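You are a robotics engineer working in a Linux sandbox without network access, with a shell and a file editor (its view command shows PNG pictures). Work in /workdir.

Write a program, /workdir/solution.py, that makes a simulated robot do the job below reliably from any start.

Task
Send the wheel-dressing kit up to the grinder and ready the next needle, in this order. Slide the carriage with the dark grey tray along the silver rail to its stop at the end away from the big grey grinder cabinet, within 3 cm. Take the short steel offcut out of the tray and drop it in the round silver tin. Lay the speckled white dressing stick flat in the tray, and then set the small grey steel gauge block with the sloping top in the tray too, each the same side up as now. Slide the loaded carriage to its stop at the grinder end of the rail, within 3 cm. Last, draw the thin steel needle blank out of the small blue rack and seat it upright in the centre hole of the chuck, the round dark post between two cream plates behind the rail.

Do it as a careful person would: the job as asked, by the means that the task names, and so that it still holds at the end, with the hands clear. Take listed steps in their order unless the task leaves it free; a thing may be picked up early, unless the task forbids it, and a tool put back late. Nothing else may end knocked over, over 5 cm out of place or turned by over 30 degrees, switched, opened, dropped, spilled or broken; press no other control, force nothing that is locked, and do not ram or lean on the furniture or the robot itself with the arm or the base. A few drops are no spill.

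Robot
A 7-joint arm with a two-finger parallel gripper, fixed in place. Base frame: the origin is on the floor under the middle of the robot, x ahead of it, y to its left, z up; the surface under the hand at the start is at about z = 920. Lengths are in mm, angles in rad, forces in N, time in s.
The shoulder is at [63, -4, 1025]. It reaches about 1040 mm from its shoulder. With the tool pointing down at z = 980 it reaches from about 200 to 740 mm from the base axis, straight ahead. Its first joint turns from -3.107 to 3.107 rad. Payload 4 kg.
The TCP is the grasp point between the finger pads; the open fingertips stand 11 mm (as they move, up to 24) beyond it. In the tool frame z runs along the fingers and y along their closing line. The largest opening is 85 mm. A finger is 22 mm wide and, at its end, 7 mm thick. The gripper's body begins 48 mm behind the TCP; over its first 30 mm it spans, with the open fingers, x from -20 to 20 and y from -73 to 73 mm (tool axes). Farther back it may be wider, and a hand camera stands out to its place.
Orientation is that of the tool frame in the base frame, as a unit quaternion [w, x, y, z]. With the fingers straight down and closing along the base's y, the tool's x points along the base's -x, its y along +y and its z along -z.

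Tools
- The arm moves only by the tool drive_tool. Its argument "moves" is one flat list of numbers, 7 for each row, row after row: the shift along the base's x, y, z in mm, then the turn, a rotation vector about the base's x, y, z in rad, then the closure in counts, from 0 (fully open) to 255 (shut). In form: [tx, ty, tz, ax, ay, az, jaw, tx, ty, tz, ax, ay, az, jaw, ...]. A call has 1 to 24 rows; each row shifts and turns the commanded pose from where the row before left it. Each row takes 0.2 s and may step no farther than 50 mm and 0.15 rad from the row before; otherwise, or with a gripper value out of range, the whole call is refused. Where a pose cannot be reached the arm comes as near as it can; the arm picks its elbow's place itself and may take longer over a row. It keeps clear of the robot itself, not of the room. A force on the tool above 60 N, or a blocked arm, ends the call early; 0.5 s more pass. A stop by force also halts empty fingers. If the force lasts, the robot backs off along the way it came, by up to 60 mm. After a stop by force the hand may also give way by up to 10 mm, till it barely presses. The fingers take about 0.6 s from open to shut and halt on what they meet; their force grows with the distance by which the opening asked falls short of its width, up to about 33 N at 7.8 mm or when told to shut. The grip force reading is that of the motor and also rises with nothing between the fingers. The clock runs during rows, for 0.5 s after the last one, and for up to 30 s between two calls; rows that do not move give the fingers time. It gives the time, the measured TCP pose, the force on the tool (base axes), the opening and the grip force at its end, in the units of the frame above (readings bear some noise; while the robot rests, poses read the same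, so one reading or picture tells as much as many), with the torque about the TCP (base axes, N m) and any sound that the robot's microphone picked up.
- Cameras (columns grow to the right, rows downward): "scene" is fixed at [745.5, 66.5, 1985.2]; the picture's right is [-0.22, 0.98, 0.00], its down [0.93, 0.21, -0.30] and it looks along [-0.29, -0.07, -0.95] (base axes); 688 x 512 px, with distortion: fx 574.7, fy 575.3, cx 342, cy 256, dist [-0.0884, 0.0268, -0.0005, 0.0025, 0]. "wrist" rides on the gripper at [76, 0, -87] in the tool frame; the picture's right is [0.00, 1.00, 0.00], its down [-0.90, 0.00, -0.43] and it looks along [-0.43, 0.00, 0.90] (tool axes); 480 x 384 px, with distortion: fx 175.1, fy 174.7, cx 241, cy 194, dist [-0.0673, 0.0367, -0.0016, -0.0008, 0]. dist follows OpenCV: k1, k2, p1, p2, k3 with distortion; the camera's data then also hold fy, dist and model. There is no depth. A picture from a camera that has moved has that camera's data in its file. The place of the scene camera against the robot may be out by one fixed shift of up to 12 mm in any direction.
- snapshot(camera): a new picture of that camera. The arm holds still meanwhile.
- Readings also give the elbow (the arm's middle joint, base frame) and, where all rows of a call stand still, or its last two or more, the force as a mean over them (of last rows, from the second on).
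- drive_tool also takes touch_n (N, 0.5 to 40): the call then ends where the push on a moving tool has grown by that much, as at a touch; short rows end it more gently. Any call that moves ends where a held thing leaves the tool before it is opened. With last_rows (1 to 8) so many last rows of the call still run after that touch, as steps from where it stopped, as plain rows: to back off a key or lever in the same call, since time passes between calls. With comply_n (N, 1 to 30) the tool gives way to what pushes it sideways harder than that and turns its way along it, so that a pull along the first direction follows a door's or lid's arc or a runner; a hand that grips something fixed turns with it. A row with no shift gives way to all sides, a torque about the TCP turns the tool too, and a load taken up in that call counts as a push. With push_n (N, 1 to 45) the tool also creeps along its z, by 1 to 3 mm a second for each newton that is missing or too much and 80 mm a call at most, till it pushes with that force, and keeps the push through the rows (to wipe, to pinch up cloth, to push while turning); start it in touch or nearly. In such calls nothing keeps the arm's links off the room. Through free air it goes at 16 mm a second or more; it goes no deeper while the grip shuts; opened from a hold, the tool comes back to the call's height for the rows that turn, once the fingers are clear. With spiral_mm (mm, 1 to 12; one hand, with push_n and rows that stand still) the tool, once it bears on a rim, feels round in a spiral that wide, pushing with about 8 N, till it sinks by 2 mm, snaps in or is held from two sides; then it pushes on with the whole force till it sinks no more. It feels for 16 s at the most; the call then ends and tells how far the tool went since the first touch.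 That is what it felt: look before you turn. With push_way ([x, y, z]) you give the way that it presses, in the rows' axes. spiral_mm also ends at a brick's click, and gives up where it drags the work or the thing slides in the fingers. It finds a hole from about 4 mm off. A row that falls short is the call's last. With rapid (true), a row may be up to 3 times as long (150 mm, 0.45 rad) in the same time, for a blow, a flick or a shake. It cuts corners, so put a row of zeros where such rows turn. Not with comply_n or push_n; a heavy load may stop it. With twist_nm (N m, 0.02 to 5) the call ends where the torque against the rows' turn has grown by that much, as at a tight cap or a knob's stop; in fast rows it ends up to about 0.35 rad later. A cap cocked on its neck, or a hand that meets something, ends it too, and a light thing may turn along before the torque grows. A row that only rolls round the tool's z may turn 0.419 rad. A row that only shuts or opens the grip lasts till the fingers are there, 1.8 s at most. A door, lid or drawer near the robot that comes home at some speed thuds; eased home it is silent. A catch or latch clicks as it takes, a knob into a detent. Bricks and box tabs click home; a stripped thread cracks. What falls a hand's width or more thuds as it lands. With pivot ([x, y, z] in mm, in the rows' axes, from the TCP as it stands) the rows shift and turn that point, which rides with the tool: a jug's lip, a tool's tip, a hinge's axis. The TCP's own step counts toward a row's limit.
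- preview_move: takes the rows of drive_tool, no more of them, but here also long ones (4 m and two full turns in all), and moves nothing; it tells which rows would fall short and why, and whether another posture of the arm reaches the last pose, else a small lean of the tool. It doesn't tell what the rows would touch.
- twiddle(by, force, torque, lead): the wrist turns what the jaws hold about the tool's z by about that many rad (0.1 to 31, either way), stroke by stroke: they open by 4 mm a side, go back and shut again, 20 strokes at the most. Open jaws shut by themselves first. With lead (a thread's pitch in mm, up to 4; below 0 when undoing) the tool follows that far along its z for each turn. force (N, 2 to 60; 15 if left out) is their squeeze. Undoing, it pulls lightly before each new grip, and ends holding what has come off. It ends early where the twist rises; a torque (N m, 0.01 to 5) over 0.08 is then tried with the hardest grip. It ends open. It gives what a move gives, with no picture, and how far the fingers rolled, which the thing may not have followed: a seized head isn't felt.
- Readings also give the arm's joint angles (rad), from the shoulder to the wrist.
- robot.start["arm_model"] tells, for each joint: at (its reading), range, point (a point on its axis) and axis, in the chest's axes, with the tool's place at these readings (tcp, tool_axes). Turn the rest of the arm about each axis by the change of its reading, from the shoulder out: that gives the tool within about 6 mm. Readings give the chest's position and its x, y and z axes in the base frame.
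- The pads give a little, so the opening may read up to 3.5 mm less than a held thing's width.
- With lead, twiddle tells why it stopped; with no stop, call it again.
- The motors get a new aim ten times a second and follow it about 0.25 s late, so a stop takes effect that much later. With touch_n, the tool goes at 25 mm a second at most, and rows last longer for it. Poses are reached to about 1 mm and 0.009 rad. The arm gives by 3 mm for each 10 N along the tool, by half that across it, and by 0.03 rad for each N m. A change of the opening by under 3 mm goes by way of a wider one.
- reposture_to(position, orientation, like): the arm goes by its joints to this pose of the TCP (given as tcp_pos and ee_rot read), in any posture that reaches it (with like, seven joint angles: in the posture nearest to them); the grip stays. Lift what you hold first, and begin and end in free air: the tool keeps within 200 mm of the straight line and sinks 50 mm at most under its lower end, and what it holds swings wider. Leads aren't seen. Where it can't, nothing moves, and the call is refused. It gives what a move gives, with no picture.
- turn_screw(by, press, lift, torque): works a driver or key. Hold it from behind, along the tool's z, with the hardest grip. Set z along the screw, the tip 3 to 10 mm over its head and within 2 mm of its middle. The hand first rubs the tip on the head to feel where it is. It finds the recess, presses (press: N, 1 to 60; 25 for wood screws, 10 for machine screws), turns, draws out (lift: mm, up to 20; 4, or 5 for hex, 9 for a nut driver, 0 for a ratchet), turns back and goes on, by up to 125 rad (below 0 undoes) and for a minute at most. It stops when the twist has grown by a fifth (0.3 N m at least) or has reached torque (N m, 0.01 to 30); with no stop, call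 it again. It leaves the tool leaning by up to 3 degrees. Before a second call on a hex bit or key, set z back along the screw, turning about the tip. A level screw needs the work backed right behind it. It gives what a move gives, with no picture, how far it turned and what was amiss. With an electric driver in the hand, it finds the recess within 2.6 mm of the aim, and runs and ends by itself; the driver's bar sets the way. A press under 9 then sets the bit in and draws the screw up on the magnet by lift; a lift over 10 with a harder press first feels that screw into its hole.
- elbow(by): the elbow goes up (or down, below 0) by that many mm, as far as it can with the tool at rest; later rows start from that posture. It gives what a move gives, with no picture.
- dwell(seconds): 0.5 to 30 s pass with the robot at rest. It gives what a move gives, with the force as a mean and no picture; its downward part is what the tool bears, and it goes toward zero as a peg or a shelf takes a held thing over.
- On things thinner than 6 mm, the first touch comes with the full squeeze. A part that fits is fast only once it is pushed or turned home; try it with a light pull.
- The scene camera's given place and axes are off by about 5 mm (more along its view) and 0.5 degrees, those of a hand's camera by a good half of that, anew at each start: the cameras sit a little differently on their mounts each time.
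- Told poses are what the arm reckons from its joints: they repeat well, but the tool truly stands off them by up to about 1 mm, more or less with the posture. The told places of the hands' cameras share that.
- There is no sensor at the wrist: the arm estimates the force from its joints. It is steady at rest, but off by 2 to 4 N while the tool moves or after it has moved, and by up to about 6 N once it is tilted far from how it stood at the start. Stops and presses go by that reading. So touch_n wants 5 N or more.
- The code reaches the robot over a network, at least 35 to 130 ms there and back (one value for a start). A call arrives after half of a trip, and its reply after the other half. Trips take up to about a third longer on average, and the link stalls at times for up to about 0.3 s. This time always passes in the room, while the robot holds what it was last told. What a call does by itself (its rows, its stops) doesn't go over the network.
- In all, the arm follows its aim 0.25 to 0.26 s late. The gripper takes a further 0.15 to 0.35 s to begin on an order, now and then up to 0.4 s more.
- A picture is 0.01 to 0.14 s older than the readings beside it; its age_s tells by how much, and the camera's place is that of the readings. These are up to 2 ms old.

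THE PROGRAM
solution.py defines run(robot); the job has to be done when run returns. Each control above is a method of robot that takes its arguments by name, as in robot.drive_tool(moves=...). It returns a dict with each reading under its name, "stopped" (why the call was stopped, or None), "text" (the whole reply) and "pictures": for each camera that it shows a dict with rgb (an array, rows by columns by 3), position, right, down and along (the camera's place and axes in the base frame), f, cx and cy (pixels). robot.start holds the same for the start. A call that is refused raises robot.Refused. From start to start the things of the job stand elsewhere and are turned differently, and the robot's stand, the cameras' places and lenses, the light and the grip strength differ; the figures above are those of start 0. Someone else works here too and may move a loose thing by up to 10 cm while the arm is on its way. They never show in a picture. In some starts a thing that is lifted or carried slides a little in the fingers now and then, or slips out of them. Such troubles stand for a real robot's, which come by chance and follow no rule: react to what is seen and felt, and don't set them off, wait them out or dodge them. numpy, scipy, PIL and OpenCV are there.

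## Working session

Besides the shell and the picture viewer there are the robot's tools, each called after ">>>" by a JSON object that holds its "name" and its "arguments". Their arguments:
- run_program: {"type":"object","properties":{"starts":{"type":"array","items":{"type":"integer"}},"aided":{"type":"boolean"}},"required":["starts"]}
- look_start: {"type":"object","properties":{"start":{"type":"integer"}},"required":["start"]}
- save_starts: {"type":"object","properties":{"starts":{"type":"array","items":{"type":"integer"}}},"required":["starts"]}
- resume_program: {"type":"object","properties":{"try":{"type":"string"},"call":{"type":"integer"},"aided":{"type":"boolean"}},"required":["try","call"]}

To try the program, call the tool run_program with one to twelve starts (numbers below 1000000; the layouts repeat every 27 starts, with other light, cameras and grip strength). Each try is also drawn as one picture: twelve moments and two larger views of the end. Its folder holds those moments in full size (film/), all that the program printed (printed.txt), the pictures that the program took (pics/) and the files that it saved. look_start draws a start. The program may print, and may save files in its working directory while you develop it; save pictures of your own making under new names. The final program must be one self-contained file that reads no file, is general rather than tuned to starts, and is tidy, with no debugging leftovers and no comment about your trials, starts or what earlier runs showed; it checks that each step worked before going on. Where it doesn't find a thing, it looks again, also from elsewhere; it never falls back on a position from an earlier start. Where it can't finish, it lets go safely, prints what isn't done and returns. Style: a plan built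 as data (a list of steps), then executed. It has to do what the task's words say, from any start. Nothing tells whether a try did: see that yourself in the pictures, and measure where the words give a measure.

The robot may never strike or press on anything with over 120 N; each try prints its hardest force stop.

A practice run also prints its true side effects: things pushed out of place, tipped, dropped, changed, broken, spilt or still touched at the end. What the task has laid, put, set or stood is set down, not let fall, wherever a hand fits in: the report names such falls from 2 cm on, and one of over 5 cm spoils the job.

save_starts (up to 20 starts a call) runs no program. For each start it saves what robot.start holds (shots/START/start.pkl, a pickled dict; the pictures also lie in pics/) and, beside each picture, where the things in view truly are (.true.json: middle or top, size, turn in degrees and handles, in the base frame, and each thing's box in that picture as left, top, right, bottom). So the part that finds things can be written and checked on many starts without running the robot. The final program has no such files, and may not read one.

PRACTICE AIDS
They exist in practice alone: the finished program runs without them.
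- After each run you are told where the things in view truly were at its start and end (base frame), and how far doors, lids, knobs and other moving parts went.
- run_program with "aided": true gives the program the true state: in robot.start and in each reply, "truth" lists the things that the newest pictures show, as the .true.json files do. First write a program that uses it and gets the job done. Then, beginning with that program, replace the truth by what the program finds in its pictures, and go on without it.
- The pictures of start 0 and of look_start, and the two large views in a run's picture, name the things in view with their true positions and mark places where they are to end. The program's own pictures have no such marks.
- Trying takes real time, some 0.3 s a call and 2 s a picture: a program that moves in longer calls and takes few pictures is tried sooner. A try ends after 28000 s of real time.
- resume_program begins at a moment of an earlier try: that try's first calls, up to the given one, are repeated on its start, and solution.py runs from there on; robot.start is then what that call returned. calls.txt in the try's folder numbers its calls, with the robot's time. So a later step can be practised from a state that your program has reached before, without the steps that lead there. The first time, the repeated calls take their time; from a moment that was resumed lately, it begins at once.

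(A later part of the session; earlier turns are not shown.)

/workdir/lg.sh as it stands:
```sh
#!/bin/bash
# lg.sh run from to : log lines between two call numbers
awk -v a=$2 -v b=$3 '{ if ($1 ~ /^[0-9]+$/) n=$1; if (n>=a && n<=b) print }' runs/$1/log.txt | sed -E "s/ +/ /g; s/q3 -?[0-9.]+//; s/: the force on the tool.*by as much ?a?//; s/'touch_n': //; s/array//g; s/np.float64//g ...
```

>>> {"name": "run_program", "arguments": {"starts": [18,19,20,21,22,23,24,25,26], "aided": true}}

```text
start 18: the program ran to its end; ended at 334 s after 153 calls; force stops 0; side effects: none; picture: runs/016_start18/film.png
truly, at the start (base frame, mm): shuttle carriage middle [583.0, -100.0, 978.0], slid to 250.0 (shut 0.0, open 600.0); steel offcut middle [580.0, -120.0, 986.0], turned 0.0 degrees; scrap tin middle [398.0, -315.0, 945.0], turned 50.0 degrees; white dressing stick middle [374.0, 405.0, 932.0], turned 62.0 degrees; shuttle tray top [581.0, -100.0, 984.0], turned -90.0 degrees; angle gauge block middle [467.0, 328.0, 932.0], turned -109.0 degrees; needle blank middle [366.0, 21.0, 986.0], turned -90.0 degrees; index chuck bore top [685.0, 167.0, 1000.0], turned -90.0 degrees; blue needle rack middle [400.0, 23.0, 942.0], turned 0.0 degrees
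truly, at the end (base frame, mm): shuttle carriage middle [583.0, -350.0, 978.0], slid to -0.0 (shut 0.0, open 600.0); steel offcut middle [399.0, -312.0, 927.0], turned 1.0 degrees; scrap tin middle [398.0, -315.0, 945.0], turned 50.0 degrees; white dressing stick middle [559.0, -327.0, 996.0], turned 90.0 degrees; shuttle tray top [581.0, -350.0, 984.0], turned -90.0 degrees; angle gauge block middle [590.0, -429.0, 996.0], turned -90.0 degrees; needle blank middle [683.0, 168.0, 1059.0], turned -78.0 degrees; index chuck bore top [685.0, 167.0, 1000.0], turned -90.0 degrees; blue needle rack middle [401.0, 23.0, 942.0], turned 0.0 degrees; index chuck middle [685.0, 167.0, 1006.0], turned to 0.0 degrees (shut 0.0, open 240.0); needle pallet middle [710.0, -21.0, 1176.0], turned -91.0 degrees; needle pallet middle [710.0, -22.0, 1135.0], turned -90.0 degrees; needle pallet middle [711.0, -23.0, 1155.0], turned -90.0 degrees; needle pallet middle [711.0, -22.0, 1196.0], turned -90.0 degrees; needle pallet middle [711.0, -21.0, 1114.0], turned -91.0 degrees; needle pallet middle [710.0, -23.0, 1094.0], turned -90.0 degrees
truly, parts that move: shuttle carriage slides from 0 (shut) to 600 (open) mm: 250 at the start, -0 to 600 on the way, -0 at the end; index chuck turns from 0 (shut) to 240 (open) degrees: 0 at the start, 0 to 0 on the way, 0 at the end; white index wheel turns from 0 (shut) to 240 (open) degrees: 0 at the start, 0 to 0 on the way, 0 at the end; speed switch turns from 0 (shut) to 90 (open) degrees: 0 at the start, 0 to 0 on the way, 0 at the end; mode switch turns from 0 (shut) to 90 (open) degrees: 0 at the start, 0 to 0 on the way, 0 at the end; start button slides from 0 (shut) to 4 (open) mm: -0 at the start, -0 to -0 on the way, -0 at the end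; coolant switch turns from 0 (shut) to 90 (open) degrees: 0 at the start, 0 to 0 on the way, 0 at the end; stop button slides from 0 (shut) to 4 (open) mm: -0 at the start, -0 to -0 on the way, -0 at the end

start 19: the program ran to its end; ended at 285 s after 123 calls; force stops 0; side effects: none; picture: runs/016_start19/film.png
truly, at the start (base frame, mm): shuttle carriage middle [583.0, -50.0, 978.0], slid to 250.0 (shut 0.0, open 600.0); steel offcut middle [580.0, -70.0, 986.0], turned 0.0 degrees; scrap tin middle [348.0, 69.0, 945.0], turned 72.0 degrees; white dressing stick middle [322.0, 359.0, 932.0], turned 136.0 degrees; shuttle tray top [581.0, -50.0, 984.0], turned -90.0 degrees; angle gauge block middle [365.0, 484.0, 932.0], turned -111.0 degrees; needle blank middle [366.0, 208.0, 986.0], turned -90.0 degrees; index chuck bore top [685.0, 217.0, 1000.0], turned -90.0 degrees; start button middle [163.0, -328.0, 1220.0], slid to -0.0 (shut 0.0, open 4.0); speed switch middle [165.0, -323.0, 1100.0], turned to 0.0 degrees (shut 0.0, open 90.0); stop button middle [88.0, -300.0, 1220.0], slid to -0.0 (shut 0.0, open 4.0); mode switch middle [165.0, -323.0, 1000.0], turned to 0.0 degrees (shut 0.0, open 90.0); reset button middle [13.0, -271.0, 1220.0], slid to -0.0 (shut 0.0, open 4.0); needle pallet middle [710.0, 29.0, 1176.0], turned -91.0 degrees; needle pallet middle [711.0, 28.0, 1196.0], turned -90.0 degrees; needle pallet middle [711.0, 27.0, 1155.0], turned -90.0 degrees
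truly, at the end (base frame, mm): shuttle carriage middle [583.0, -300.0, 978.0], slid to -0.0 (shut 0.0, open 600.0); steel offcut middle [347.0, 73.0, 927.0], turned 0.0 degrees; scrap tin middle [348.0, 69.0, 945.0], turned 72.0 degrees; white dressing stick middle [559.0, -277.0, 996.0], turned 90.0 degrees; shuttle tray top [581.0, -300.0, 984.0], turned -90.0 degrees; angle gauge block middle [591.0, -378.0, 996.0], turned -90.0 degrees; needle blank middle [684.0, 217.0, 1059.0], turned -106.0 degrees; index chuck bore top [685.0, 217.0, 1000.0], turned -90.0 degrees; blue needle rack middle [400.0, 211.0, 942.0], turned -1.0 degrees; index chuck middle [685.0, 217.0, 1006.0], turned to 0.0 degrees (shut 0.0, open 240.0); needle pallet middle [710.0, 29.0, 1176.0], turned -91.0 degrees; needle pallet middle [710.0, 28.0, 1135.0], turned -90.0 degrees; needle pallet middle [711.0, 27.0, 1155.0], turned -90.0 degrees; needle pallet middle [711.0, 28.0, 1196.0], turned -90.0 degrees; needle pallet middle [711.0, 29.0, 1114.0], turned -91.0 degrees; needle pallet middle [710.0, 27.0, 1094.0], turned -90.0 degrees
truly, parts that move: shuttle carriage slides from 0 (shut) to 600 (open) mm: 250 at the start, -0 to 600 on the way, -0 at the end; start button slides from 0 (shut) to 4 (open) mm: -0 at the start, -0 to -0 on the way, -0 at the end; speed switch turns from 0 (shut) to 90 (open) degrees: 0 at the start, 0 to 0 on the way, 0 at the end; stop button slides from 0 (shut) to 4 (open) mm: -0 at the start, -0 to -0 on the way, -0 at the end; mode switch turns from 0 (shut) to 90 (open) degrees: 0 at the start, 0 to 0 on the way, 0 at the end; reset button slides from 0 (shut) to 4 (open) mm: -0 at the start, -0 to -0 on the way, -0 at the end; coolant switch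 turns from 0 (shut) to 90 (open) degrees: 0 at the start, 0 to 0 on the way, 0 at the end; index chuck turns from 0 (shut) to 240 (open) degrees: 0 at the start, 0 to 0 on the way, 0 at the end

start 20: the program ran to its end; ended at 364 s after 188 calls; force stops 0; side effects: none; picture: runs/016_start20/film.png
truly, at the start (base frame, mm): shuttle carriage middle [583.0, -50.0, 978.0], slid to 250.0 (shut 0.0, open 600.0); steel offcut middle [580.0, -70.0, 986.0], turned 0.0 degrees; scrap tin middle [487.0, 39.0, 945.0], turned -65.0 degrees; white dressing stick middle [443.0, 329.0, 932.0], turned -22.0 degrees; shuttle tray top [581.0, -50.0, 984.0], turned -90.0 degrees; angle gauge block middle [390.0, 506.0, 932.0], turned -180.0 degrees; index chuck bore top [685.0, 217.0, 1000.0], turned -90.0 degrees; blue needle rack middle [454.0, 150.0, 942.0], turned 0.0 degrees
truly, at the end (base frame, mm): shuttle carriage middle [583.0, -300.0, 978.0], slid to -0.0 (shut 0.0, open 600.0); steel offcut middle [487.0, 43.0, 926.0], turned 51.0 degrees; scrap tin middle [487.0, 39.0, 945.0], turned -65.0 degrees; white dressing stick middle [561.0, -276.0, 996.0], turned -90.0 degrees; shuttle tray top [581.0, -300.0, 984.0], turned -90.0 degrees; angle gauge block middle [590.0, -383.0, 996.0], turned 90.0 degrees; needle blank middle [420.0, 148.0, 986.0], turned -90.0 degrees; index chuck bore top [685.0, 217.0, 1000.0], turned -90.0 degrees; blue needle rack middle [454.0, 150.0, 942.0], turned 0.0 degrees; index chuck middle [685.0, 217.0, 1006.0], turned to 0.0 degrees (shut 0.0, open 240.0); needle pallet middle [710.0, 29.0, 1176.0], turned -91.0 degrees; needle pallet middle [710.0, 28.0, 1135.0], turned -90.0 degrees; needle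 pallet middle [711.0, 27.0, 1155.0], turned -90.0 degrees; needle pallet middle [711.0, 28.0, 1196.0], turned -90.0 degrees; needle pallet middle [711.0, 29.0, 1114.0], turned -91.0 degrees; white index wheel middle [654.0, 418.0, 975.0], turned to 0.0 degrees (shut 0.0, open 240.0)
truly, parts that move: shuttle carriage slides from 0 (shut) to 600 (open) mm: 250 at the start, -0 to 600 on the way, -0 at the end; index chuck turns from 0 (shut) to 240 (open) degrees: 0 at the start, 0 to 0 on the way, 0 at the end; white index wheel turns from 0 (shut) to 240 (open) degrees: 0 at the start, 0 to 0 on the way, 0 at the end; speed switch turns from 0 (shut) to 90 (open) degrees: 0 at the start, 0 to 0 on the way, 0 at the end; mode switch turns from 0 (shut) to 90 (open) degrees: 0 at the start, 0 to 0 on the way, 0 at the end; loading hatch slides from 0 (shut) to 390 (open) mm: 0 at the start, 0 to 0 on the way, 0 at the end; coolant switch turns from 0 (shut) to 90 (open) degrees: 0 at the start, 0 to 0 on the way, 0 at the end
slide the carriage to its stop at the grinder: the check failed
slide the carriage to its stop at the grinder: the check failed
slide the carriage to its stop at the grinder: the check failed
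slide the carriage to its stop at the grinder: the check failed
slide the carriage to its stop at the grinder: the check failed
Not done: slide the carriage to its stop at the grinder; seat the needle in the chuck; take the hand away

start 21: the program ran to its end; ended at 285 s after 132 calls; force stops 0; side effects: none; picture: runs/016_start21/film.png
truly, at the start (base frame, mm): shuttle carriage middle [633.0, -150.0, 978.0], slid to 250.0 (shut 0.0, open 600.0); steel offcut middle [630.0, -170.0, 986.0], turned 0.0 degrees; scrap tin middle [519.0, -350.0, 945.0], turned -78.0 degrees; white dressing stick middle [334.0, 312.0, 932.0], turned -92.0 degrees; shuttle tray top [631.0, -150.0, 984.0], turned -90.0 degrees; angle gauge block middle [527.0, 413.0, 932.0], turned 7.0 degrees; needle blank middle [416.0, 18.0, 986.0], turned -90.0 degrees; index chuck bore top [735.0, 117.0, 1000.0], turned -90.0 degrees; blue needle rack middle [450.0, 20.0, 942.0], turned 0.0 degrees; index chuck middle [735.0, 117.0, 1006.0], turned to 0.0 degrees (shut 0.0, open 240.0); needle pallet middle [760.0, -71.0, 1176.0], turned -91.0 degrees; needle pallet middle [761.0, -72.0, 1196.0], turned -90.0 degrees; needle pallet middle [761.0, -73.0, 1155.0], turned -90.0 degrees; needle pallet middle [760.0, -72.0, 1135.0], turned -90.0 degrees; needle pallet middle [761.0, -71.0, 1114.0], turned -91.0 degrees; needle pallet middle [760.0, -71.0, 1053.0], turned -91.0 degrees
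truly, at the end (base frame, mm): shuttle carriage middle [633.0, -400.0, 978.0], slid to -0.0 (shut 0.0, open 600.0); steel offcut middle [507.0, 204.0, 923.0], turned -177.0 degrees; scrap tin middle [519.0, -350.0, 945.0], turned -78.0 degrees; white dressing stick middle [611.0, -376.0, 996.0], turned -90.0 degrees; shuttle tray top [631.0, -400.0, 984.0], turned -90.0 degrees; angle gauge block middle [638.0, -477.0, 996.0], turned -90.0 degrees; needle blank middle [734.0, 116.0, 1059.0], turned -81.0 degrees; index chuck bore top [735.0, 117.0, 1000.0], turned -90.0 degrees; blue needle rack middle [451.0, 21.0, 942.0], turned -1.0 degrees; index chuck middle [735.0, 117.0, 1006.0], turned to 0.0 degrees (shut 0.0, open 240.0); needle pallet middle [760.0, -71.0, 1176.0], turned -91.0 degrees; needle pallet middle [760.0, -72.0, 1135.0], turned -90.0 degrees; needle pallet middle [761.0, -73.0, 1155.0], turned -90.0 degrees; needle pallet middle [761.0, -72.0, 1196.0], turned -90.0 degrees; needle pallet middle [761.0, -71.0, 1114.0], turned -91.0 degrees; needle pallet middle [760.0, -73.0, 1094.0], turned -90.0 degrees
truly, parts that move: shuttle carriage slides from 0 (shut) to 600 (open) mm: 250 at the start, -0 to 600 on the way, -0 at the end; index chuck turns from 0 (shut) to 240 (open) degrees: 0 at the start, 0 to 0 on the way, 0 at the end; white index wheel turns from 0 (shut) to 240 (open) degrees: 0 at the start, 0 to 0 on the way, 0 at the end; speed switch turns from 0 (shut) to 90 (open) degrees: 0 at the start, 0 to 0 on the way, 0 at the end; mode switch turns from 0 (shut) to 90 (open) degrees: 0 at the start, 0 to 0 on the way, 0 at the end; start button slides from 0 (shut) to 4 (open) mm: -0 at the start, -0 to -0 on the way, -0 at the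 end; stop button slides from 0 (shut) to 4 (open) mm: -0 at the start, -0 to -0 on the way, -0 at the end; coolant switch turns from 0 (shut) to 90 (open) degrees: 0 at the start, 0 to 0 on the way, 0 at the end
drop the offcut in the tin: the offcut slipped out of the fingers

start 22: the program ran to its end; ended at 656 s after 329 calls; force stops 0; side effects: none; picture: runs/016_start22/film.png
truly, at the start (base frame, mm): shuttle carriage middle [583.0, -100.0, 978.0], slid to 250.0 (shut 0.0, open 600.0); steel offcut middle [580.0, -120.0, 986.0], turned 0.0 degrees; scrap tin middle [420.0, -308.0, 945.0], turned -153.0 degrees; white dressing stick middle [400.0, 75.0, 932.0], turned 177.0 degrees; shuttle tray top [581.0, -100.0, 984.0], turned -90.0 degrees; angle gauge block middle [325.0, 139.0, 932.0], turned -32.0 degrees; needle blank middle [366.0, 18.0, 986.0], turned -90.0 degrees; index chuck bore top [685.0, 167.0, 1000.0], turned -90.0 degrees; blue needle rack middle [400.0, 20.0, 942.0], turned 0.0 degrees; needle pallet middle [710.0, -21.0, 1176.0], turned -91.0 degrees; needle pallet middle [711.0, -22.0, 1196.0], turned -90.0 degrees; needle pallet middle [711.0, -23.0, 1155.0], turned -90.0 degrees; needle pallet middle [710.0, -22.0, 1135.0], turned -90.0 degrees; needle pallet middle [711.0, -21.0, 1114.0], turned -91.0 degrees; needle pallet middle [711.0, -22.0, 1073.0], turned -90.0 degrees; index chuck middle [685.0, 167.0, 1006.0], turned to 0.0 degrees (shut 0.0, open 240.0)
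truly, at the end (base frame, mm): shuttle carriage middle [583.0, -350.0, 978.0], slid to -0.0 (shut 0.0, open 600.0); steel offcut middle [418.0, -301.0, 927.0], turned 3.0 degrees; scrap tin middle [420.0, -308.0, 945.0], turned -153.0 degrees; white dressing stick middle [561.0, -327.0, 996.0], turned -90.0 degrees; shuttle tray top [581.0, -350.0, 984.0], turned -90.0 degrees; angle gauge block middle [591.0, -429.0, 996.0], turned -90.0 degrees; needle blank middle [725.0, 128.0, 963.0], turned -74.0 degrees; index chuck bore top [685.0, 167.0, 1000.0], turned -90.0 degrees; blue needle rack middle [401.0, 19.0, 942.0], turned 1.0 degrees; index chuck middle [685.0, 167.0, 1006.0], turned to 0.0 degrees (shut 0.0, open 240.0); needle pallet middle [710.0, -21.0, 1176.0], turned -91.0 degrees; needle pallet middle [710.0, -22.0, 1135.0], turned -90.0 degrees; needle pallet middle [711.0, -23.0, 1155.0], turned -90.0 degrees; needle pallet middle [711.0, -22.0, 1196.0], turned -90.0 degrees; needle pallet middle [711.0, -21.0, 1114.0], turned -91.0 degrees; needle pallet middle [710.0, -23.0, 1094.0], turned -90.0 degrees
truly, parts that move: shuttle carriage slides from 0 (shut) to 600 (open) mm: 250 at the start, -0 to 600 on the way, -0 at the end; index chuck turns from 0 (shut) to 240 (open) degrees: 0 at the start, 0 to 0 on the way, 0 at the end; white index wheel turns from 0 (shut) to 240 (open) degrees: 0 at the start, 0 to 0 on the way, 0 at the end; speed switch turns from 0 (shut) to 90 (open) degrees: 0 at the start, 0 to 0 on the way, 0 at the end; mode switch turns from 0 (shut) to 90 (open) degrees: 0 at the start, 0 to 0 on the way, 0 at the end; start button slides from 0 (shut) to 4 (open) mm: -0 at the start, -0 to -0 on the way, -0 at the end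; coolant switch turns from 0 (shut) to 90 (open) degrees: 0 at the start, 0 to 0 on the way, 0 at the end; lamp switch turns from 0 (shut) to 90 (open) degrees: 90 at the start, 90 to 90 on the way, 90 at the end
set the gauge block in the tray: the gauge block slipped out of the fingers
seat the needle in the chuck: the needle slipped out of the fingers
seat the needle in the chuck: the needle slipped out of the fingers
seat the needle in the chuck: the check failed
seat the needle in the chuck: the needle is nowhere to be seen
seat the needle in the chuck: the needle is nowhere to be seen
Not done: seat the needle in the chuck; take the hand away

start 23: the program ran to its end; ended at 296 s after 126 calls; force stops 0; side effects: none; picture: runs/016_start23/film.png
truly, at the start (base frame, mm): shuttle carriage middle [633.0, -100.0, 978.0], slid to 250.0 (shut 0.0, open 600.0); steel offcut middle [630.0, -120.0, 986.0], turned 0.0 degrees; scrap tin middle [538.0, 16.0, 945.0], turned -83.0 degrees; white dressing stick middle [404.0, 300.0, 932.0], turned 65.0 degrees; shuttle tray top [631.0, -100.0, 984.0], turned -90.0 degrees; angle gauge block middle [392.0, 428.0, 932.0], turned 95.0 degrees; needle blank middle [416.0, 136.0, 986.0], turned -90.0 degrees; index chuck bore top [735.0, 167.0, 1000.0], turned -90.0 degrees; start button middle [213.0, -378.0, 1220.0], slid to -0.0 (shut 0.0, open 4.0); speed switch middle [215.0, -373.0, 1100.0], turned to 0.0 degrees (shut 0.0, open 90.0); stop button middle [138.0, -350.0, 1220.0], slid to -0.0 (shut 0.0, open 4.0); mode switch middle [215.0, -373.0, 1000.0], turned to 0.0 degrees (shut 0.0, open 90.0); lamp switch middle [13.0, -297.0, 1100.0], turned to 90.0 degrees (shut 0.0, open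 90.0); blue needle rack middle [450.0, 138.0, 942.0], turned 0.0 degrees; main switch middle [-85.0, -260.0, 1100.0], turned to 90.0 degrees (shut 0.0, open 90.0)
truly, at the end (base frame, mm): shuttle carriage middle [633.0, -350.0, 978.0], slid to -0.0 (shut 0.0, open 600.0); steel offcut middle [538.0, 18.0, 926.0], turned 3.0 degrees; scrap tin middle [538.0, 16.0, 945.0], turned -83.0 degrees; white dressing stick middle [612.0, -326.0, 996.0], turned 90.0 degrees; shuttle tray top [631.0, -350.0, 984.0], turned -90.0 degrees; angle gauge block middle [643.0, -428.0, 996.0], turned 90.0 degrees; needle blank middle [733.0, 167.0, 1059.0], turned -97.0 degrees; index chuck bore top [735.0, 167.0, 1000.0], turned -90.0 degrees; blue needle rack middle [450.0, 138.0, 942.0], turned 0.0 degrees; index chuck middle [735.0, 167.0, 1006.0], turned to 0.0 degrees (shut 0.0, open 240.0); needle pallet middle [760.0, -21.0, 1176.0], turned -90.0 degrees; needle pallet middle [760.0, -22.0, 1135.0], turned -90.0 degrees; needle pallet middle [761.0, -23.0, 1155.0], turned -89.0 degrees; needle pallet middle [761.0, -22.0, 1196.0], turned -90.0 degrees; needle pallet middle [761.0, -21.0, 1114.0], turned -91.0 degrees; needle pallet middle [760.0, -23.0, 1094.0], turned -90.0 degrees
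truly, parts that move: shuttle carriage slides from 0 (shut) to 600 (open) mm: 250 at the start, -0 to 600 on the way, -0 at the end; start button slides from 0 (shut) to 4 (open) mm: -0 at the start, -0 to -0 on the way, -0 at the end; speed switch turns from 0 (shut) to 90 (open) degrees: 0 at the start, 0 to 0 on the way, 0 at the end; stop button slides from 0 (shut) to 4 (open) mm: -0 at the start, -0 to -0 on the way, -0 at the end; mode switch turns from 0 (shut) to 90 (open) degrees: 0 at the start, 0 to 0 on the way, 0 at the end; lamp switch turns from 0 (shut) to 90 (open) degrees: 90 at the start, 90 to 90 on the way, 90 at the end; main switch turns from 0 (shut) to 90 (open) degrees: 90 at the start, 90 to 90 on the way, 90 at the end; coolant switch turns from 0 (shut) to 90 (open) degrees: 0 at the start, 0 to 0 on the way, 0 at the end

start 24: the program ran to its end; ended at 296 s after 130 calls; force stops 0; side effects: none; picture: runs/016_start24/film.png
truly, at the start (base frame, mm): shuttle carriage middle [583.0, -150.0, 978.0], slid to 250.0 (shut 0.0, open 600.0); steel offcut middle [580.0, -170.0, 986.0], turned 0.0 degrees; scrap tin middle [452.0, -229.0, 945.0], turned -150.0 degrees; white dressing stick middle [353.0, 103.0, 932.0], turned 38.0 degrees; shuttle tray top [581.0, -150.0, 984.0], turned -90.0 degrees; angle gauge block middle [440.0, 411.0, 932.0], turned -108.0 degrees; needle blank middle [366.0, 8.0, 986.0], turned -90.0 degrees; index chuck bore top [685.0, 117.0, 1000.0], turned -90.0 degrees; blue needle rack middle [400.0, 10.0, 942.0], turned 0.0 degrees; needle pallet middle [710.0, -71.0, 1176.0], turned -91.0 degrees; needle pallet middle [711.0, -72.0, 1196.0], turned -90.0 degrees; needle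 pallet middle [711.0, -73.0, 1155.0], turned -90.0 degrees; needle pallet middle [710.0, -72.0, 1135.0], turned -90.0 degrees; needle pallet middle [711.0, -71.0, 1114.0], turned -91.0 degrees; needle pallet middle [710.0, -73.0, 1094.0], turned -90.0 degrees; needle pallet middle [711.0, -72.0, 1073.0], turned -90.0 degrees
truly, at the end (base frame, mm): shuttle carriage middle [583.0, -400.0, 978.0], slid to -0.0 (shut 0.0, open 600.0); steel offcut middle [454.0, -225.0, 927.0], turned -1.0 degrees; scrap tin middle [452.0, -229.0, 945.0], turned -150.0 degrees; white dressing stick middle [562.0, -379.0, 996.0], turned 90.0 degrees; shuttle tray top [581.0, -400.0, 984.0], turned -90.0 degrees; angle gauge block middle [594.0, -478.0, 996.0], turned -90.0 degrees; needle blank middle [684.0, 117.0, 1059.0], turned -81.0 degrees; index chuck bore top [685.0, 117.0, 1000.0], turned -90.0 degrees; blue needle rack middle [400.0, 10.0, 942.0], turned 0.0 degrees; index chuck middle [685.0, 117.0, 1006.0], turned to 0.0 degrees (shut 0.0, open 240.0); needle pallet middle [710.0, -71.0, 1176.0], turned -91.0 degrees; needle pallet middle [710.0, -72.0, 1135.0], turned -90.0 degrees; needle pallet middle [711.0, -73.0, 1155.0], turned -90.0 degrees; needle pallet middle [711.0, -72.0, 1196.0], turned -90.0 degrees; needle pallet middle [711.0, -71.0, 1114.0], turned -91.0 degrees; needle pallet middle [710.0, -73.0, 1094.0], turned -90.0 degrees
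truly, parts that move: shuttle carriage slides from 0 (shut) to 600 (open) mm: 250 at the start, -0 to 600 on the way, -0 at the end; index chuck turns from 0 (shut) to 240 (open) degrees: 0 at the start, 0 to 0 on the way, 0 at the end; white index wheel turns from 0 (shut) to 240 (open) degrees: 0 at the start, 0 to 0 on the way, 0 at the end; speed switch turns from 0 (shut) to 90 (open) degrees: 0 at the start, 0 to 0 on the way, 0 at the end; mode switch turns from 0 (shut) to 90 (open) degrees: 0 at the start, 0 to 0 on the way, 0 at the end; start button slides from 0 (shut) to 4 (open) mm: -0 at the start, -0 to -0 on the way, -0 at the end; coolant switch turns from 0 (shut) to 90 (open) degrees: 0 at the start, 0 to 0 on the way, 0 at the end; stop button slides from 0 (shut) to 4 (open) mm: -0 at the start, -0 to -0 on the way, -0 at the end

start 25: the program ran to its end; ended at 324 s after 133 calls; force stops 0; side effects: none; picture: runs/016_start25/film.png
truly, at the start (base frame, mm): shuttle carriage middle [633.0, -100.0, 978.0], slid to 250.0 (shut 0.0, open 600.0); steel offcut middle [630.0, -120.0, 986.0], turned 0.0 degrees; scrap tin middle [530.0, -178.0, 945.0], turned -176.0 degrees; white dressing stick middle [487.0, 285.0, 932.0], turned -26.0 degrees; shuttle tray top [631.0, -100.0, 984.0], turned -90.0 degrees; angle gauge block middle [376.0, 236.0, 932.0], turned 156.0 degrees; needle blank middle [416.0, 162.0, 986.0], turned -90.0 degrees; index chuck bore top [735.0, 167.0, 1000.0], turned -90.0 degrees; speed switch middle [215.0, -373.0, 1100.0], turned to 0.0 degrees (shut 0.0, open 90.0); mode switch middle [215.0, -373.0, 1000.0], turned to 0.0 degrees (shut 0.0, open 90.0); coolant switch middle [116.0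, -336.0, 1100.0], turned to 0.0 degrees (shut 0.0, open 90.0); sponge middle [722.0, -236.0, 936.0]; needle pallet middle [760.0, -21.0, 1176.0], turned -91.0 degrees; needle pallet middle [761.0, -22.0, 1196.0], turned -90.0 degrees; needle pallet middle [761.0, -23.0, 1155.0], turned -90.0 degrees; needle pallet middle [760.0, -22.0, 1135.0], turned -90.0 degrees
truly, at the end (base frame, mm): shuttle carriage middle [633.0, -350.0, 978.0], slid to -0.0 (shut 0.0, open 600.0); steel offcut middle [530.0, -175.0, 927.0], turned -7.0 degrees; scrap tin middle [530.0, -178.0, 945.0], turned -176.0 degrees; white dressing stick middle [612.0, -325.0, 996.0], turned -90.0 degrees; shuttle tray top [631.0, -350.0, 984.0], turned -90.0 degrees; angle gauge block middle [642.0, -429.0, 996.0], turned 90.0 degrees; needle blank middle [734.0, 167.0, 1059.0], turned -101.0 degrees; index chuck bore top [735.0, 167.0, 1000.0], turned -90.0 degrees; blue needle rack middle [450.0, 164.0, 942.0], turned 0.0 degrees; index chuck middle [735.0, 167.0, 1006.0], turned to 0.0 degrees (shut 0.0, open 240.0); needle pallet middle [760.0, -21.0, 1176.0], turned -91.0 degrees; needle pallet middle [760.0, -22.0, 1135.0], turned -90.0 degrees; needle pallet middle [761.0, -23.0, 1155.0], turned -90.0 degrees; needle pallet middle [761.0, -22.0, 1196.0], turned -90.0 degrees; needle pallet middle [761.0, -21.0, 1114.0], turned -91.0 degrees; needle pallet middle [760.0, -23.0, 1094.0], turned -90.0 degrees
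truly, parts that move: shuttle carriage slides from 0 (shut) to 600 (open) mm: 250 at the start, -0 to 600 on the way, -0 at the end; speed switch turns from 0 (shut) to 90 (open) degrees: 0 at the start, 0 to 0 on the way, 0 at the end; mode switch turns from 0 (shut) to 90 (open) degrees: 0 at the start, 0 to 0 on the way, 0 at the end; coolant switch turns from 0 (shut) to 90 (open) degrees: 0 at the start, 0 to 0 on the way, 0 at the end; index chuck turns from 0 (shut) to 240 (open) degrees: 0 at the start, 0 to 0 on the way, 0 at the end; white index wheel turns from 0 (shut) to 240 (open) degrees: 0 at the start, 0 to 0 on the way, 0 at the end

start 26: the program ran to its end; ended at 611 s after 284 calls; force stops 0; side effects: none; picture: runs/016_start26/film.png
truly, at the start (base frame, mm): shuttle carriage middle [633.0, -100.0, 978.0], slid to 250.0 (shut 0.0, open 600.0); steel offcut middle [630.0, -120.0, 986.0], turned 0.0 degrees; scrap tin middle [410.0, -234.0, 945.0], turned 116.0 degrees; white dressing stick middle [540.0, 386.0, 932.0], turned 70.0 degrees; shuttle tray top [631.0, -100.0, 984.0], turned -90.0 degrees; angle gauge block middle [432.0, 252.0, 932.0], turned 3.0 degrees; needle blank middle [416.0, 56.0, 986.0], turned -90.0 degrees; index chuck bore top [735.0, 167.0, 1000.0], turned -90.0 degrees; blue needle rack middle [450.0, 58.0, 942.0], turned 0.0 degrees; index chuck middle [735.0, 167.0, 1006.0], turned to 0.0 degrees (shut 0.0, open 240.0); needle pallet middle [760.0, -21.0, 1176.0], turned -91.0 degrees; needle pallet middle [761.0, -22.0, 1196.0], turned -90.0 degrees; needle pallet middle [761.0, -23.0, 1155.0], turned -90.0 degrees; white index wheel middle [704.0, 368.0, 975.0], turned to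 0.0 degrees (shut 0.0, open 240.0); needle pallet middle [760.0, -22.0, 1135.0], turned -90.0 degrees; needle pallet middle [761.0, -21.0, 1114.0], turned -91.0 degrees
truly, at the end (base frame, mm): shuttle carriage middle [633.0, -350.0, 978.0], slid to -0.0 (shut 0.0, open 600.0); steel offcut middle [412.0, -231.0, 927.0], turned -4.0 degrees; scrap tin middle [410.0, -234.0, 945.0], turned 116.0 degrees; white dressing stick middle [610.0, -326.0, 996.0], turned 90.0 degrees; shuttle tray top [631.0, -350.0, 984.0], turned -90.0 degrees; angle gauge block middle [639.0, -428.0, 996.0], turned -90.0 degrees; needle blank middle [556.0, 184.0, 937.0], turned -122.0 degrees; index chuck bore top [735.0, 167.0, 1000.0], turned -90.0 degrees; blue needle rack middle [450.0, 58.0, 942.0], turned 0.0 degrees; index chuck middle [735.0, 167.0, 1006.0], turned to 0.0 degrees (shut 0.0, open 240.0); needle pallet middle [760.0, -21.0, 1176.0], turned -91.0 degrees; needle pallet middle [760.0, -22.0, 1135.0], turned -90.0 degrees; needle pallet middle [761.0, -23.0, 1155.0], turned -90.0 degrees; needle pallet middle [761.0, -22.0, 1196.0], turned -90.0 degrees; needle pallet middle [761.0, -21.0, 1114.0], turned -91.0 degrees; needle pallet middle [760.0, -23.0, 1094.0], turned -90.0 degrees
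truly, parts that move: shuttle carriage slides from 0 (shut) to 600 (open) mm: 250 at the start, -0 to 600 on the way, -0 at the end; index chuck turns from 0 (shut) to 240 (open) degrees: 0 at the start, 0 to 0 on the way, 0 at the end; white index wheel turns from 0 (shut) to 240 (open) degrees: 0 at the start, 0 to 0 on the way, 0 at the end; speed switch turns from 0 (shut) to 90 (open) degrees: 0 at the start, 0 to 0 on the way, 0 at the end; mode switch turns from 0 (shut) to 90 (open) degrees: 0 at the start, 0 to 0 on the way, 0 at the end; coolant switch turns from 0 (shut) to 90 (open) degrees: 0 at the start, 0 to 0 on the way, 0 at the end; lamp switch turns from 0 (shut) to 90 (open) degrees: 90 at the start, 90 to 90 on the way, 90 at the end
seat the needle in the chuck: the needle slipped out of the fingers
seat the needle in the chuck: the needle slipped out of the fingers
seat the needle in the chuck: the needle is nowhere to be seen
seat the needle in the chuck: the needle is nowhere to be seen
seat the needle in the chuck: the needle is nowhere to be seen
Not done: seat the needle in the chuck; take the hand away
```

```bash
cd /workdir && grep -n -B1 "##" runs/016_start22/log.txt | cut -c1-100 | tail -22; n=$(awk '/^[0-9]+ /{n=$1} /Done: slide the carriage to its stop at/{print n}' runs/016_start22/log.txt); ./lg.sh 016_start22 $((n+6)) $((n+75))
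```

```text
144-    saw gauge block [591.9 169.4 984. ] 180 0.77 err [ 0.9 -1.6]
145:## Done: set the gauge block in the tray
--
164-    saw gauge block [ 590.5 -430.7  984. ] 175 0.75 err [-0.5 -1.7]
165:## Done: slide the carriage to its stop at the grinder
--
187-129 drive 6 [-31.5 -15.2  75. ] 180  t 297.2 p [455.1, 191.1, 1209.4] F [1.0, -0.5, 0.0] w 24.9 
188:## seat the needle in the chuck: the needle slipped out of the fingers
--
242-168 drive 2 [ 0.  0. 20.] 255  t 366.2 p [462.0, 148.8, 966.6] F [-0.5, 1.1, -1.2] w 0.0 q3 -0.3
243:## seat the needle in the chuck: the needle slipped out of the fingers
--
347-    find_upright (array([ 685.7 ,  165.26, 1039.  ]), array([ 684.41,  166.54, 1039.  ]), array(
348:## seat the needle in the chuck: the check failed
--
404-286 snap wrist
405:## seat the needle in the chuck: the needle is nowhere to be seen
--
460-328 snap wrist
461:## seat the needle in the chuck: the needle is nowhere to be seen
462-329 drive 11 [ -87.3 -347.4   55.5] 180  t 656.4 p [390.4, 167.2, 1159.9] F [0.2, 0.9, -0.7] w 2
463:## Not done: seat the needle in the chuck; take the hand away
116 drive 2 [-0.4 0.4 -9.4] 255 t 273.3 p [472.9, -3.3, 1095.7] F [0.2, 0.2, 0.6] w 0.0  
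117 snap wrist
 find_upright (([362.7 , 17.81, 965. ]), ([363.99, 17. , 965. ]), ([ 0.07, -0.04, 1. ]), np.float32(0.45803735)) tip None
118 drive 3 [0. 0. 0.] 165 t 275.3 p [472.9, -3.3, 1095.8] F [0.2, 0.1, 0.1] w 30.0  
119 drive 13 [-108.5 20.4 9.2] 165 t 278.6 p [364.6, 16.3, 1105.4] F [-0.1, -1.4, 0.3] w 30.0  
120 elbow 1 [0 0 0] 0 {'by': 100} t 280.1 p [364.8, 16.4, 1105.2] F [-0.1, -2.0, 1.4] w 30.0  
121 drive 2 [ -0.4 0.7 -22.8] 165 t 281.1 p [363.9, 17.8, 1081.8] F [0.1, -2.0, 1.2] w 30.0  
122 snap wrist
 saw rack [400.8 19. 920. ] 1 0.85 err [ 0.8 -1. ]
123 drive 15 [ 0. 0. -71.4] 165 {8.0} t 285.1 p [364.1, 16.9, 1010.1] F [1.7, -0.5, 1.5] w 30.0  
124 drive 2 [ 0.3 0.2 -7.7] 165 t 286.0 p [364.4, 17.5, 1002.1] F [0.4, -2.0, 0.7] w 30.0  
125 drive 4 [0. 0. 0.] 255 t 287.8 p [364.4, 17.4, 1002.1] F [0.2, -2.3, 0.8] w 3.1  
126 drive 7 [ 3.5 -1.4 48.9] 255 t 289.8 p [368.1, 16.0, 1051.4] F [-0.2, -2.2, 0.1] w 3.1  
127 drive 15 [119.2 189.7 83.6] 255 t 293.8 p [487.0, 206.6, 1134.5] F [-0.3, -1.3, 0.5] w 0.0  stopped in row 15: the held thing left the tool; the command heard: thud
128 drive 3 [0. 0. 0.] 180 t 295.4 p [487.0, 206.5, 1134.3] F [-0.8, -1.0, 0.2] w 24.9  
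129 drive 6 [-31.5 -15.2 75. ] 180 t 297.2 p [455.1, 191.1, 1209.4] F [1.0, -0.5, 0.0] w 24.9  
## seat the needle in the chuck: the needle slipped out of the fingers
130 drive 9 [189.4 -17.7 -49.4] 180 t 299.8 p [644.5, 173.2, 1159.3] F [0.1, -0.7, 0.4] w 24.9  
131 snap wrist
 find_upright (([ 685.1 , 165.42, 1039. ]), ([ 683.82, 166.01, 1039. ]), ([-0.07, 0.03, 1. ]), np.float32(0.17716579)) tip [36.26 -0.15 66.85]
132 drive 3 [-65.4 -41.1 0.7] 180 t 301.3 p [578.6, 131.7, 1160.5] F [0.9, 0.2, 0.3] w 24.9  
133 snap wrist
 find_upright (([ 685.1 , 165.42, 1039. ]), ([ 683.93, 165.54, 1039. ]), ([-0.06, 0.01, 1. ]), np.float32(0.20137464)) tip [36.26 -0.15 66.85]
134 drive 5 [101. 85.5 -0.5] 180 t 303.3 p [680.0, 218.0, 1160.4] F [0.5, 0.0, 1.6] w 24.9  
135 snap wrist
 find_upright (([ 685.1 , 165.42, 1039. ]), ([ 683.93, 166.71, 1039. ]), ([-0.06, 0.07, 1. ]), np.float32(0.13392256)) tip [36.26 -0.15 66.85]
136 drive 12 [-303.2 -267.4 -55.4] 180 t 306.7 p [376.6, -49.0, 1105.0] F [-0.8, -0.1, -0.5] w 24.9  
137 snap wrist
 saw rack [400.2 18. 920. ] 1 0.85 err [-0.8 -1. ]
138 drive 4 [-52.4 45.5 -10. ] 180 t 309.3 p [324.2, -3.7, 1095.2] F [1.0, -0.8, 0.7] w 24.9  
139 snap wrist
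140 drive 7 [150. 0.2 9.8] 180 t 311.6 p [474.4, -3.7, 1104.7] F [0.3, 1.1, -0.5] w 24.9  
141 drive 2 [-0.2 0.2 -9.7] 180 t 312.6 p [474.5, -3.6, 1095.2] F [-0.3, 0.2, -0.9] w 24.9  
142 snap wrist
 find_upright (([436.19, 18.69, 965. ]), ([437.48, 19.16, 965. ]), ([0.07, 0.02, 1. ]), np.float32(0.1370856)) tip [36.26 -0.15 66.85]
143 drive 4 [-96.3 -46.2 9.8] 180 t 314.5 p [377.2, -49.6, 1104.8] F [0.0, -0.1, -0.2] w 24.9  
144 snap wrist
 saw rack [400.6 18. 920. ] 1 0.83 err [-0.4 -1. ]
145 drive 4 [-52.6 -63.9 -9.8] 180 t 317.0 p [325.6, -113.4, 1095.3] F [0.9, 0.6, -1.2] w 24.9  
146 snap wrist
147 drive 7 [149. -0.1 9.7] 180 t 319.3 p [474.4, -113.5, 1104.8] F [-0.5, 0.0, -1.2] w 24.9  
148 drive 2 [ 0.2 -0. -9.8] 180 t 320.3 p [473.9, -113.7, 1095.2] F [-1.1, 0.5, 0.2] w 24.9  
149 snap wrist
 find_upright (([436.59, 18.69, 965. ]), ([437.88, 17.4 , 965. ]), ([ 0.07, -0.07, 1. ]), np.float32(0.15614817)) tip [36.26 -0.15 66.85]
150 drive 4 [-14.3 -92.3 9.8] 180 t 322.1 p [460.0, -206.0, 1105.5] F [-0.6, -0.8, 0.2] w 24.9  
151 snap wrist
 saw tin [ 419. -308.1 920. ] 180 0.82 err [-1. -0.1]
152 drive 5 [ 0.1 140. -0.5] 180 t 328.1 p [459.4, -65.7, 1105.2] F [0.4, -0.4, 0.0] w 24.9  
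153 snap wrist
 saw rack [401.3 17.5 920. ] 1 0.85 err [ 0.3 -1.5]
154 drive 9 [ -0.2 -280.3 -0.2] 180 t 334.4 p [459.6, -346.1, 1104.3] F [-0.3, 0.0, 0.5] w 24.9  
155 snap wrist
 saw tin [ 419. -309.2 920. ] 180 0.85 err [-1. -1.2]
156 drive 12 [ 0.9 420.1 0.7] 180 t 341.6 p [460.3, 74.7, 1106.0] F [0.9, -0.7, -0.1] w 24.9  
157 snap wrist
 saw rack [401.3 17.6 920. ] 180 0.84 err [ 0.3 -1.4]
 saw needle [489.8 173.9 920. ] 43 0.44 err [-7.2 -8.1]
158 drive 3 [30.8 27.9 -1. ] 180 t 347.2 p [491.9, 102.1, 1105.3] F [0.5, 0.3, -1.2] w 24.9  
159 snap wrist
 saw needle [489.9 175.3 920. ] 43 0.5 err [-7.1 -6.7]
 grasp [462.25 149.22 948.62] z [ 0.35 0.33 -0.88] y [ 0.69 -0.73 0. ] 21 [-38.03 0. 28.62] gap 24.2
160 drive 3 [0. 0. 0.] 191 t 352.9 p [491.7, 102.3, 1105.3] F [0.4, 0.3, -1.7] w 20.7  
161 drive 8 [ -29.5 46.9 -111.7] 191 t 355.1 p [462.1, 148.6, 992.9] F [0.1, 1.8, -2.0] w 20.7  
162 snap wrist
 saw needle [489.9 175.1 920. ] 44 0.48 err [-7.1 -6.9]
163 drive 8 [ 0. 0. -38.7] 191 {8.0} t 357.6 p [461.9, 148.8, 953.9] F [0.1, 1.1, 0.2] w 20.7  
164 drive 16 [ 0. 0. -15.7] 191 {6} t 360.9 p [462.6, 148.8, 946.6] F [-1.1, 1.2, -1.9] w 20.7  stopped in row 14
165 drive 6 [ 0. 0. -6.] 191 {6} t 362.4 p [462.6, 148.7, 946.6] F [-0.5, 0.7, -1.2] w 20.7  stopped in row 5
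166 drive 1 [0. 0. 0.] 191 t 363.2 p [462.7, 148.8, 946.6] F [-0.3, 0.9, -1.7] w 20.7  
167 drive 4 [0. 0. 0.] 255 t 365.2 p [462.7, 148.8, 946.8] F [-0.2, 0.9, -1.8] w 3.1  
168 drive 2 [ 0. 0. 20.] 255 t 366.2 p [462.0, 148.8, 966.6] F [-0.5, 1.1, -1.2] w 0.0  
## seat the needle in the chuck: the needle slipped out of the fingers
169 drive 3 [0. 0. 0.] 223 t 367.8 p [462.1, 148.8, 966.6] F [-0.6, 0.8, -1.6] w 10.9  
170 drive 2 [ 0. 0. 45.] 223 t 368.8 p [462.1, 148.7, 1011.8] F [1.2, 1.4, -2.8] w 10.9  
171 drive 15 [182.4 24.7 148.2] 223 t 372.7 p [644.5, 174.5, 1159.4] F [0.2, -1.4, -0.3] w 10.9  
172 snap wrist
 find_upright (([ 685.1 , 165.42, 1039. ]), ([ 683.82, 166.01, 1039. ]), ([-0.07, 0.03, 1. ]), np.float32(0.22884668)) tip [36.26 -0.15 66.85]
173 drive 3 [-65.4 -42.4 0.6] 223 t 374.2 p [579.2, 130.6, 1160.6] F [-1.2, -0.4, 0.9] w 10.9  
174 snap wrist
 find_upright (([ 685.1 , 165.42, 1039. ]), ([ 683.82, 165.54, 1039. ]), ([-0.07, 0.01, 1. ]), np.float32(0.1673717)) tip [36.26 -0.15 66.85]
175 drive 5 [100.4 86.6 -0.6] 223 t 376.3 p [678.8, 218.4, 1159.5] F [-1.2, -1.5, 0.0] w 10.9  
176 snap wrist
 find_upright (([ 685.1 , 165.42, 1039. ]), ([ 684.52, 166.59, 1039. ]), ([-0.03, 0.06, 1. ]), np.float32(0.08804)) tip [36.26 -0.15 66.85]
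177 drive 12 [-299.6 -268.6 -54.5] 223 t 379.7 p [379.5, -49.9, 1104.5] F [0.2, 0.8, -0.7] w 10.9  
178 snap wrist
 saw rack [400.6 18.1 920. ] 1 0.84 err [-0.4 -0.9]
179 drive 4 [-54.9 46.5 -9.5] 223 t 382.6 p [325.2, -3.6, 1094.7] F [0.0, -0.2, -0.3] w 10.9  
180 snap wrist
181 drive 7 [149.4 0.2 10.3] 223 t 384.8 p [474.3, -4.2, 1105.1] F [-0.2, 1.6, -0.1] w 10.9  
182 drive 2 [ 0.3 0.8 -10.1] 223 t 385.8 p [474.4, -2.8, 1095.2] F [0.1, -0.6, -0.2] w 10.9  
183 snap wrist
 find_upright (([412.6 , 18.36, 965. ]), ([413.53, 18.95, 965. ]), ([0.05, 0.03, 1. ]), np.float32(0.14376658)) tip [36.26 -0.15 66.85]
184 drive 4 [-95.7 -46.9 9.8] 223 t 387.5 p [378.7, -49.5, 1105.3] F [0.2, -0.5, -0.7] w 10.9  
185 snap wrist
 saw rack [400.9 17.7 920. ] 1 0.84 err [-0.1 -1.3]
```

```bash
cd /workdir && n=$(awk '/^[0-9]+ /{n=$1} /Done: slide the carriage to its stop at/{print n}' runs/016_start26/log.txt); ./lg.sh 016_start26 $((n+6)) $((n+50))
```

```text
101 drive 2 [ -1. 0.7 -10. ] 255 t 246.9 p [532.3, 38.2, 1095.1] F [0.4, -0.2, 1.4] w 0.0  
102 snap wrist
 find_upright (([415.51, 58.51, 965. ]), ([416.22, 57.81, 965. ]), ([ 0.04, -0.04, 1. ]), np.float32(0.4514704)) tip None
103 drive 3 [0. 0. 0.] 165 t 249.2 p [532.3, 38.1, 1095.2] F [1.4, -0.5, 1.9] w 29.9  
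104 drive 13 [-116.6 20.4 9.8] 165 t 252.5 p [415.4, 58.5, 1104.7] F [-0.3, -0.4, -0.5] w 29.9  
105 drive 2 [ 0.3 -0. -22.2] 165 t 253.6 p [415.6, 58.7, 1083.0] F [-0.2, -0.7, 1.8] w 29.9  
106 snap wrist
 saw rack [448. 59.8 920. ] 179 0.8 err [-2. 1.8]
107 drive 15 [ 0. 0. -72.5] 165 {8.0} t 257.5 p [416.2, 58.9, 1010.2] F [-0.4, 1.0, 1.9] w 29.9  
108 drive 2 [-0.5 -0.4 -7.7] 165 t 258.6 p [414.8, 58.0, 1003.2] F [0.1, -0.8, 3.0] w 29.9  
109 drive 4 [0. 0. 0.] 255 t 260.4 p [414.8, 58.0, 1003.2] F [-0.2, -0.9, 2.8] w 3.1  
110 drive 7 [ 2.1 -0.6 49. ] 255 t 262.4 p [416.9, 57.2, 1052.2] F [0.7, 1.0, -1.4] w 3.1  
111 drive 14 [127.7 151.5 83.9] 255 t 266.0 p [545.3, 208.8, 1135.9] F [0.5, -1.1, 0.3] w 0.0  heard: thud
112 drive 3 [0. 0. 0.] 180 t 267.6 p [545.3, 208.6, 1136.1] F [-1.2, -2.1, 0.7] w 24.7  
113 drive 6 [-32.2 -13.8 75. ] 180 t 269.5 p [513.0, 194.8, 1210.5] F [0.4, 1.0, 2.3] w 24.7  
## seat the needle in the chuck: the needle slipped out of the fingers
114 drive 8 [193.8 -13.8 -50.5] 180 t 272.1 p [706.4, 180.9, 1160.9] F [-1.1, -0.7, -0.5] w 24.7  
115 snap wrist
 find_upright (([ 734.15, 169.73, 1039. ]), ([ 732.98, 169.97, 1039. ]), ([-0.06, 0.01, 1. ]), np.float32(0.22947405)) tip [33.79 0.29 69.37]
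116 drive 4 [-74.8 -44.2 -0.9] 180 t 273.8 p [631.6, 136.1, 1159.3] F [0.4, 1.7, 0.4] w 24.7  
117 snap wrist
 find_upright (([ 734.15, 169.73, 1039. ]), ([ 734.97, 168.8 , 1039. ]), ([ 0.04, -0.05, 1. ]), np.float32(0.21019968)) tip [33.79 0.29 69.37]
118 drive 5 [107.1 88.1 0.7] 180 t 275.9 p [739.1, 224.8, 1160.1] F [0.7, -2.7, 0.5] w 24.7  
119 snap wrist
 find_upright (([ 734.15, 169.73, 1039. ]), ([ 735.21, 170.9 , 1039. ]), ([0.05, 0.06, 1. ]), np.float32(0.06984428)) tip [33.79 0.29 69.37]
120 drive 11 [-302.8 -234.8 -55.1] 180 t 279.2 p [435.9, -10.3, 1105.3] F [0.4, 1.0, 3.4] w 24.7  
121 snap wrist
 saw rack [450.8 59.6 920. ] 180 0.81 err [0.8 1.6]
122 drive 4 [-53.6 48.6 -10.3] 180 t 281.8 p [383.0, 38.2, 1094.5] F [0.4, 0.7, 1.6] w 24.7  
123 snap wrist
124 drive 7 [149.3 0.1 10.5] 180 t 284.1 p [532.5, 38.3, 1105.0] F [-1.2, 0.4, 0.6] w 24.7  
125 drive 2 [ -0.2 0. -10. ] 180 t 285.1 p [531.4, 38.1, 1095.6] F [0.2, 1.1, 1.1] w 24.7  
126 snap wrist
 find_upright (([486.8 , 59.64, 965. ]), ([487.97, 60.93, 965. ]), ([0.06, 0.07, 1. ]), np.float32(0.13564584)) tip [33.79 0.29 69.37]
127 drive 4 [-95.8 -48.1 9.4] 180 t 286.9 p [436.2, -9.7, 1105.1] F [-1.0, -0.6, 3.1] w 24.7  
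128 snap wrist
 saw rack [450.7 59.6 920. ] 180 0.82 err [0.7 1.6]
129 drive 4 [-54. -62. -10.1] 180 t 289.4 p [381.5, -72.0, 1094.9] F [2.0, 1.2, 1.6] w 24.7  
130 snap wrist
131 drive 7 [150.7 0.3 10.1] 180 t 291.6 p [532.8, -71.6, 1103.7] F [1.2, 0.7, 2.2] w 24.7  
132 drive 2 [-0.6 -0.1 -8.7] 180 t 292.6 p [531.9, -72.0, 1096.5] F [1.0, -0.2, 2.6] w 24.7  
133 snap wrist
 find_upright (([486.7 , 59.64, 965. ]), ([487.75, 58.47, 965. ]), ([ 0.05, -0.06, 1. ]), np.float32(0.149459)) tip [33.79 0.29 69.37]
134 drive 3 [-21.4 9.5 8.5] 180 t 294.3 p [510.7, -62.0, 1104.9] F [-1.0, -0.6, 1.4] w 24.7  
135 snap wrist
136 drive 5 [ -0.2 -140.5 0.1] 180 t 299.8 p [510.5, -202.6, 1104.9] F [0.8, 0.0, 0.3] w 24.7  
137 snap wrist
 saw tin [ 411.4 -231.7 920. ] 180 0.84 err [1.4 2.3]
138 drive 9 [ 0. 280.1 0.1] 180 t 306.6 p [510.2, 78.6, 1105.0] F [-0.2, 2.1, 2.4] w 24.7  
139 snap wrist
 saw rack [451.1 60.3 920. ] 180 0.83 err [1.1 2.3]
140 drive 12 [ 0.3 -421.1 0. ] 180 t 313.4 p [510.4, -343.9, 1103.7] F [-0.4, -1.4, 0.6] w 24.7  
141 snap wrist
142 drive 16 [ 0.1 561.4 1.3] 180 t 320.5 p [511.0, 217.3, 1105.6] F [0.3, -1.4, 2.5] w 24.7  
143 snap wrist
 saw rack [450.2 66.1 920. ] 0 0.87 err [0.2 8.1]
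 saw needle [547.5 279.4 920. ] 81 0.73 err [-1.5 2.4]
144 drive 3 [42.2 -9. -0.6] 180 t 325.4 p [553.0, 208.4, 1105.3] F [0.1, -0.3, 2.2] w 24.7  
145 snap wrist
 saw needle [547.7 279.7 920. ] 81 0.8 err [-1.3 2.7]
 grasp [541.5 242.19 948.62] z [ 0.08 0.47 -0.88] y [ 0.99 -0.16 0. ] 21 [-38.03 0. 28.62] gap 11.6
```

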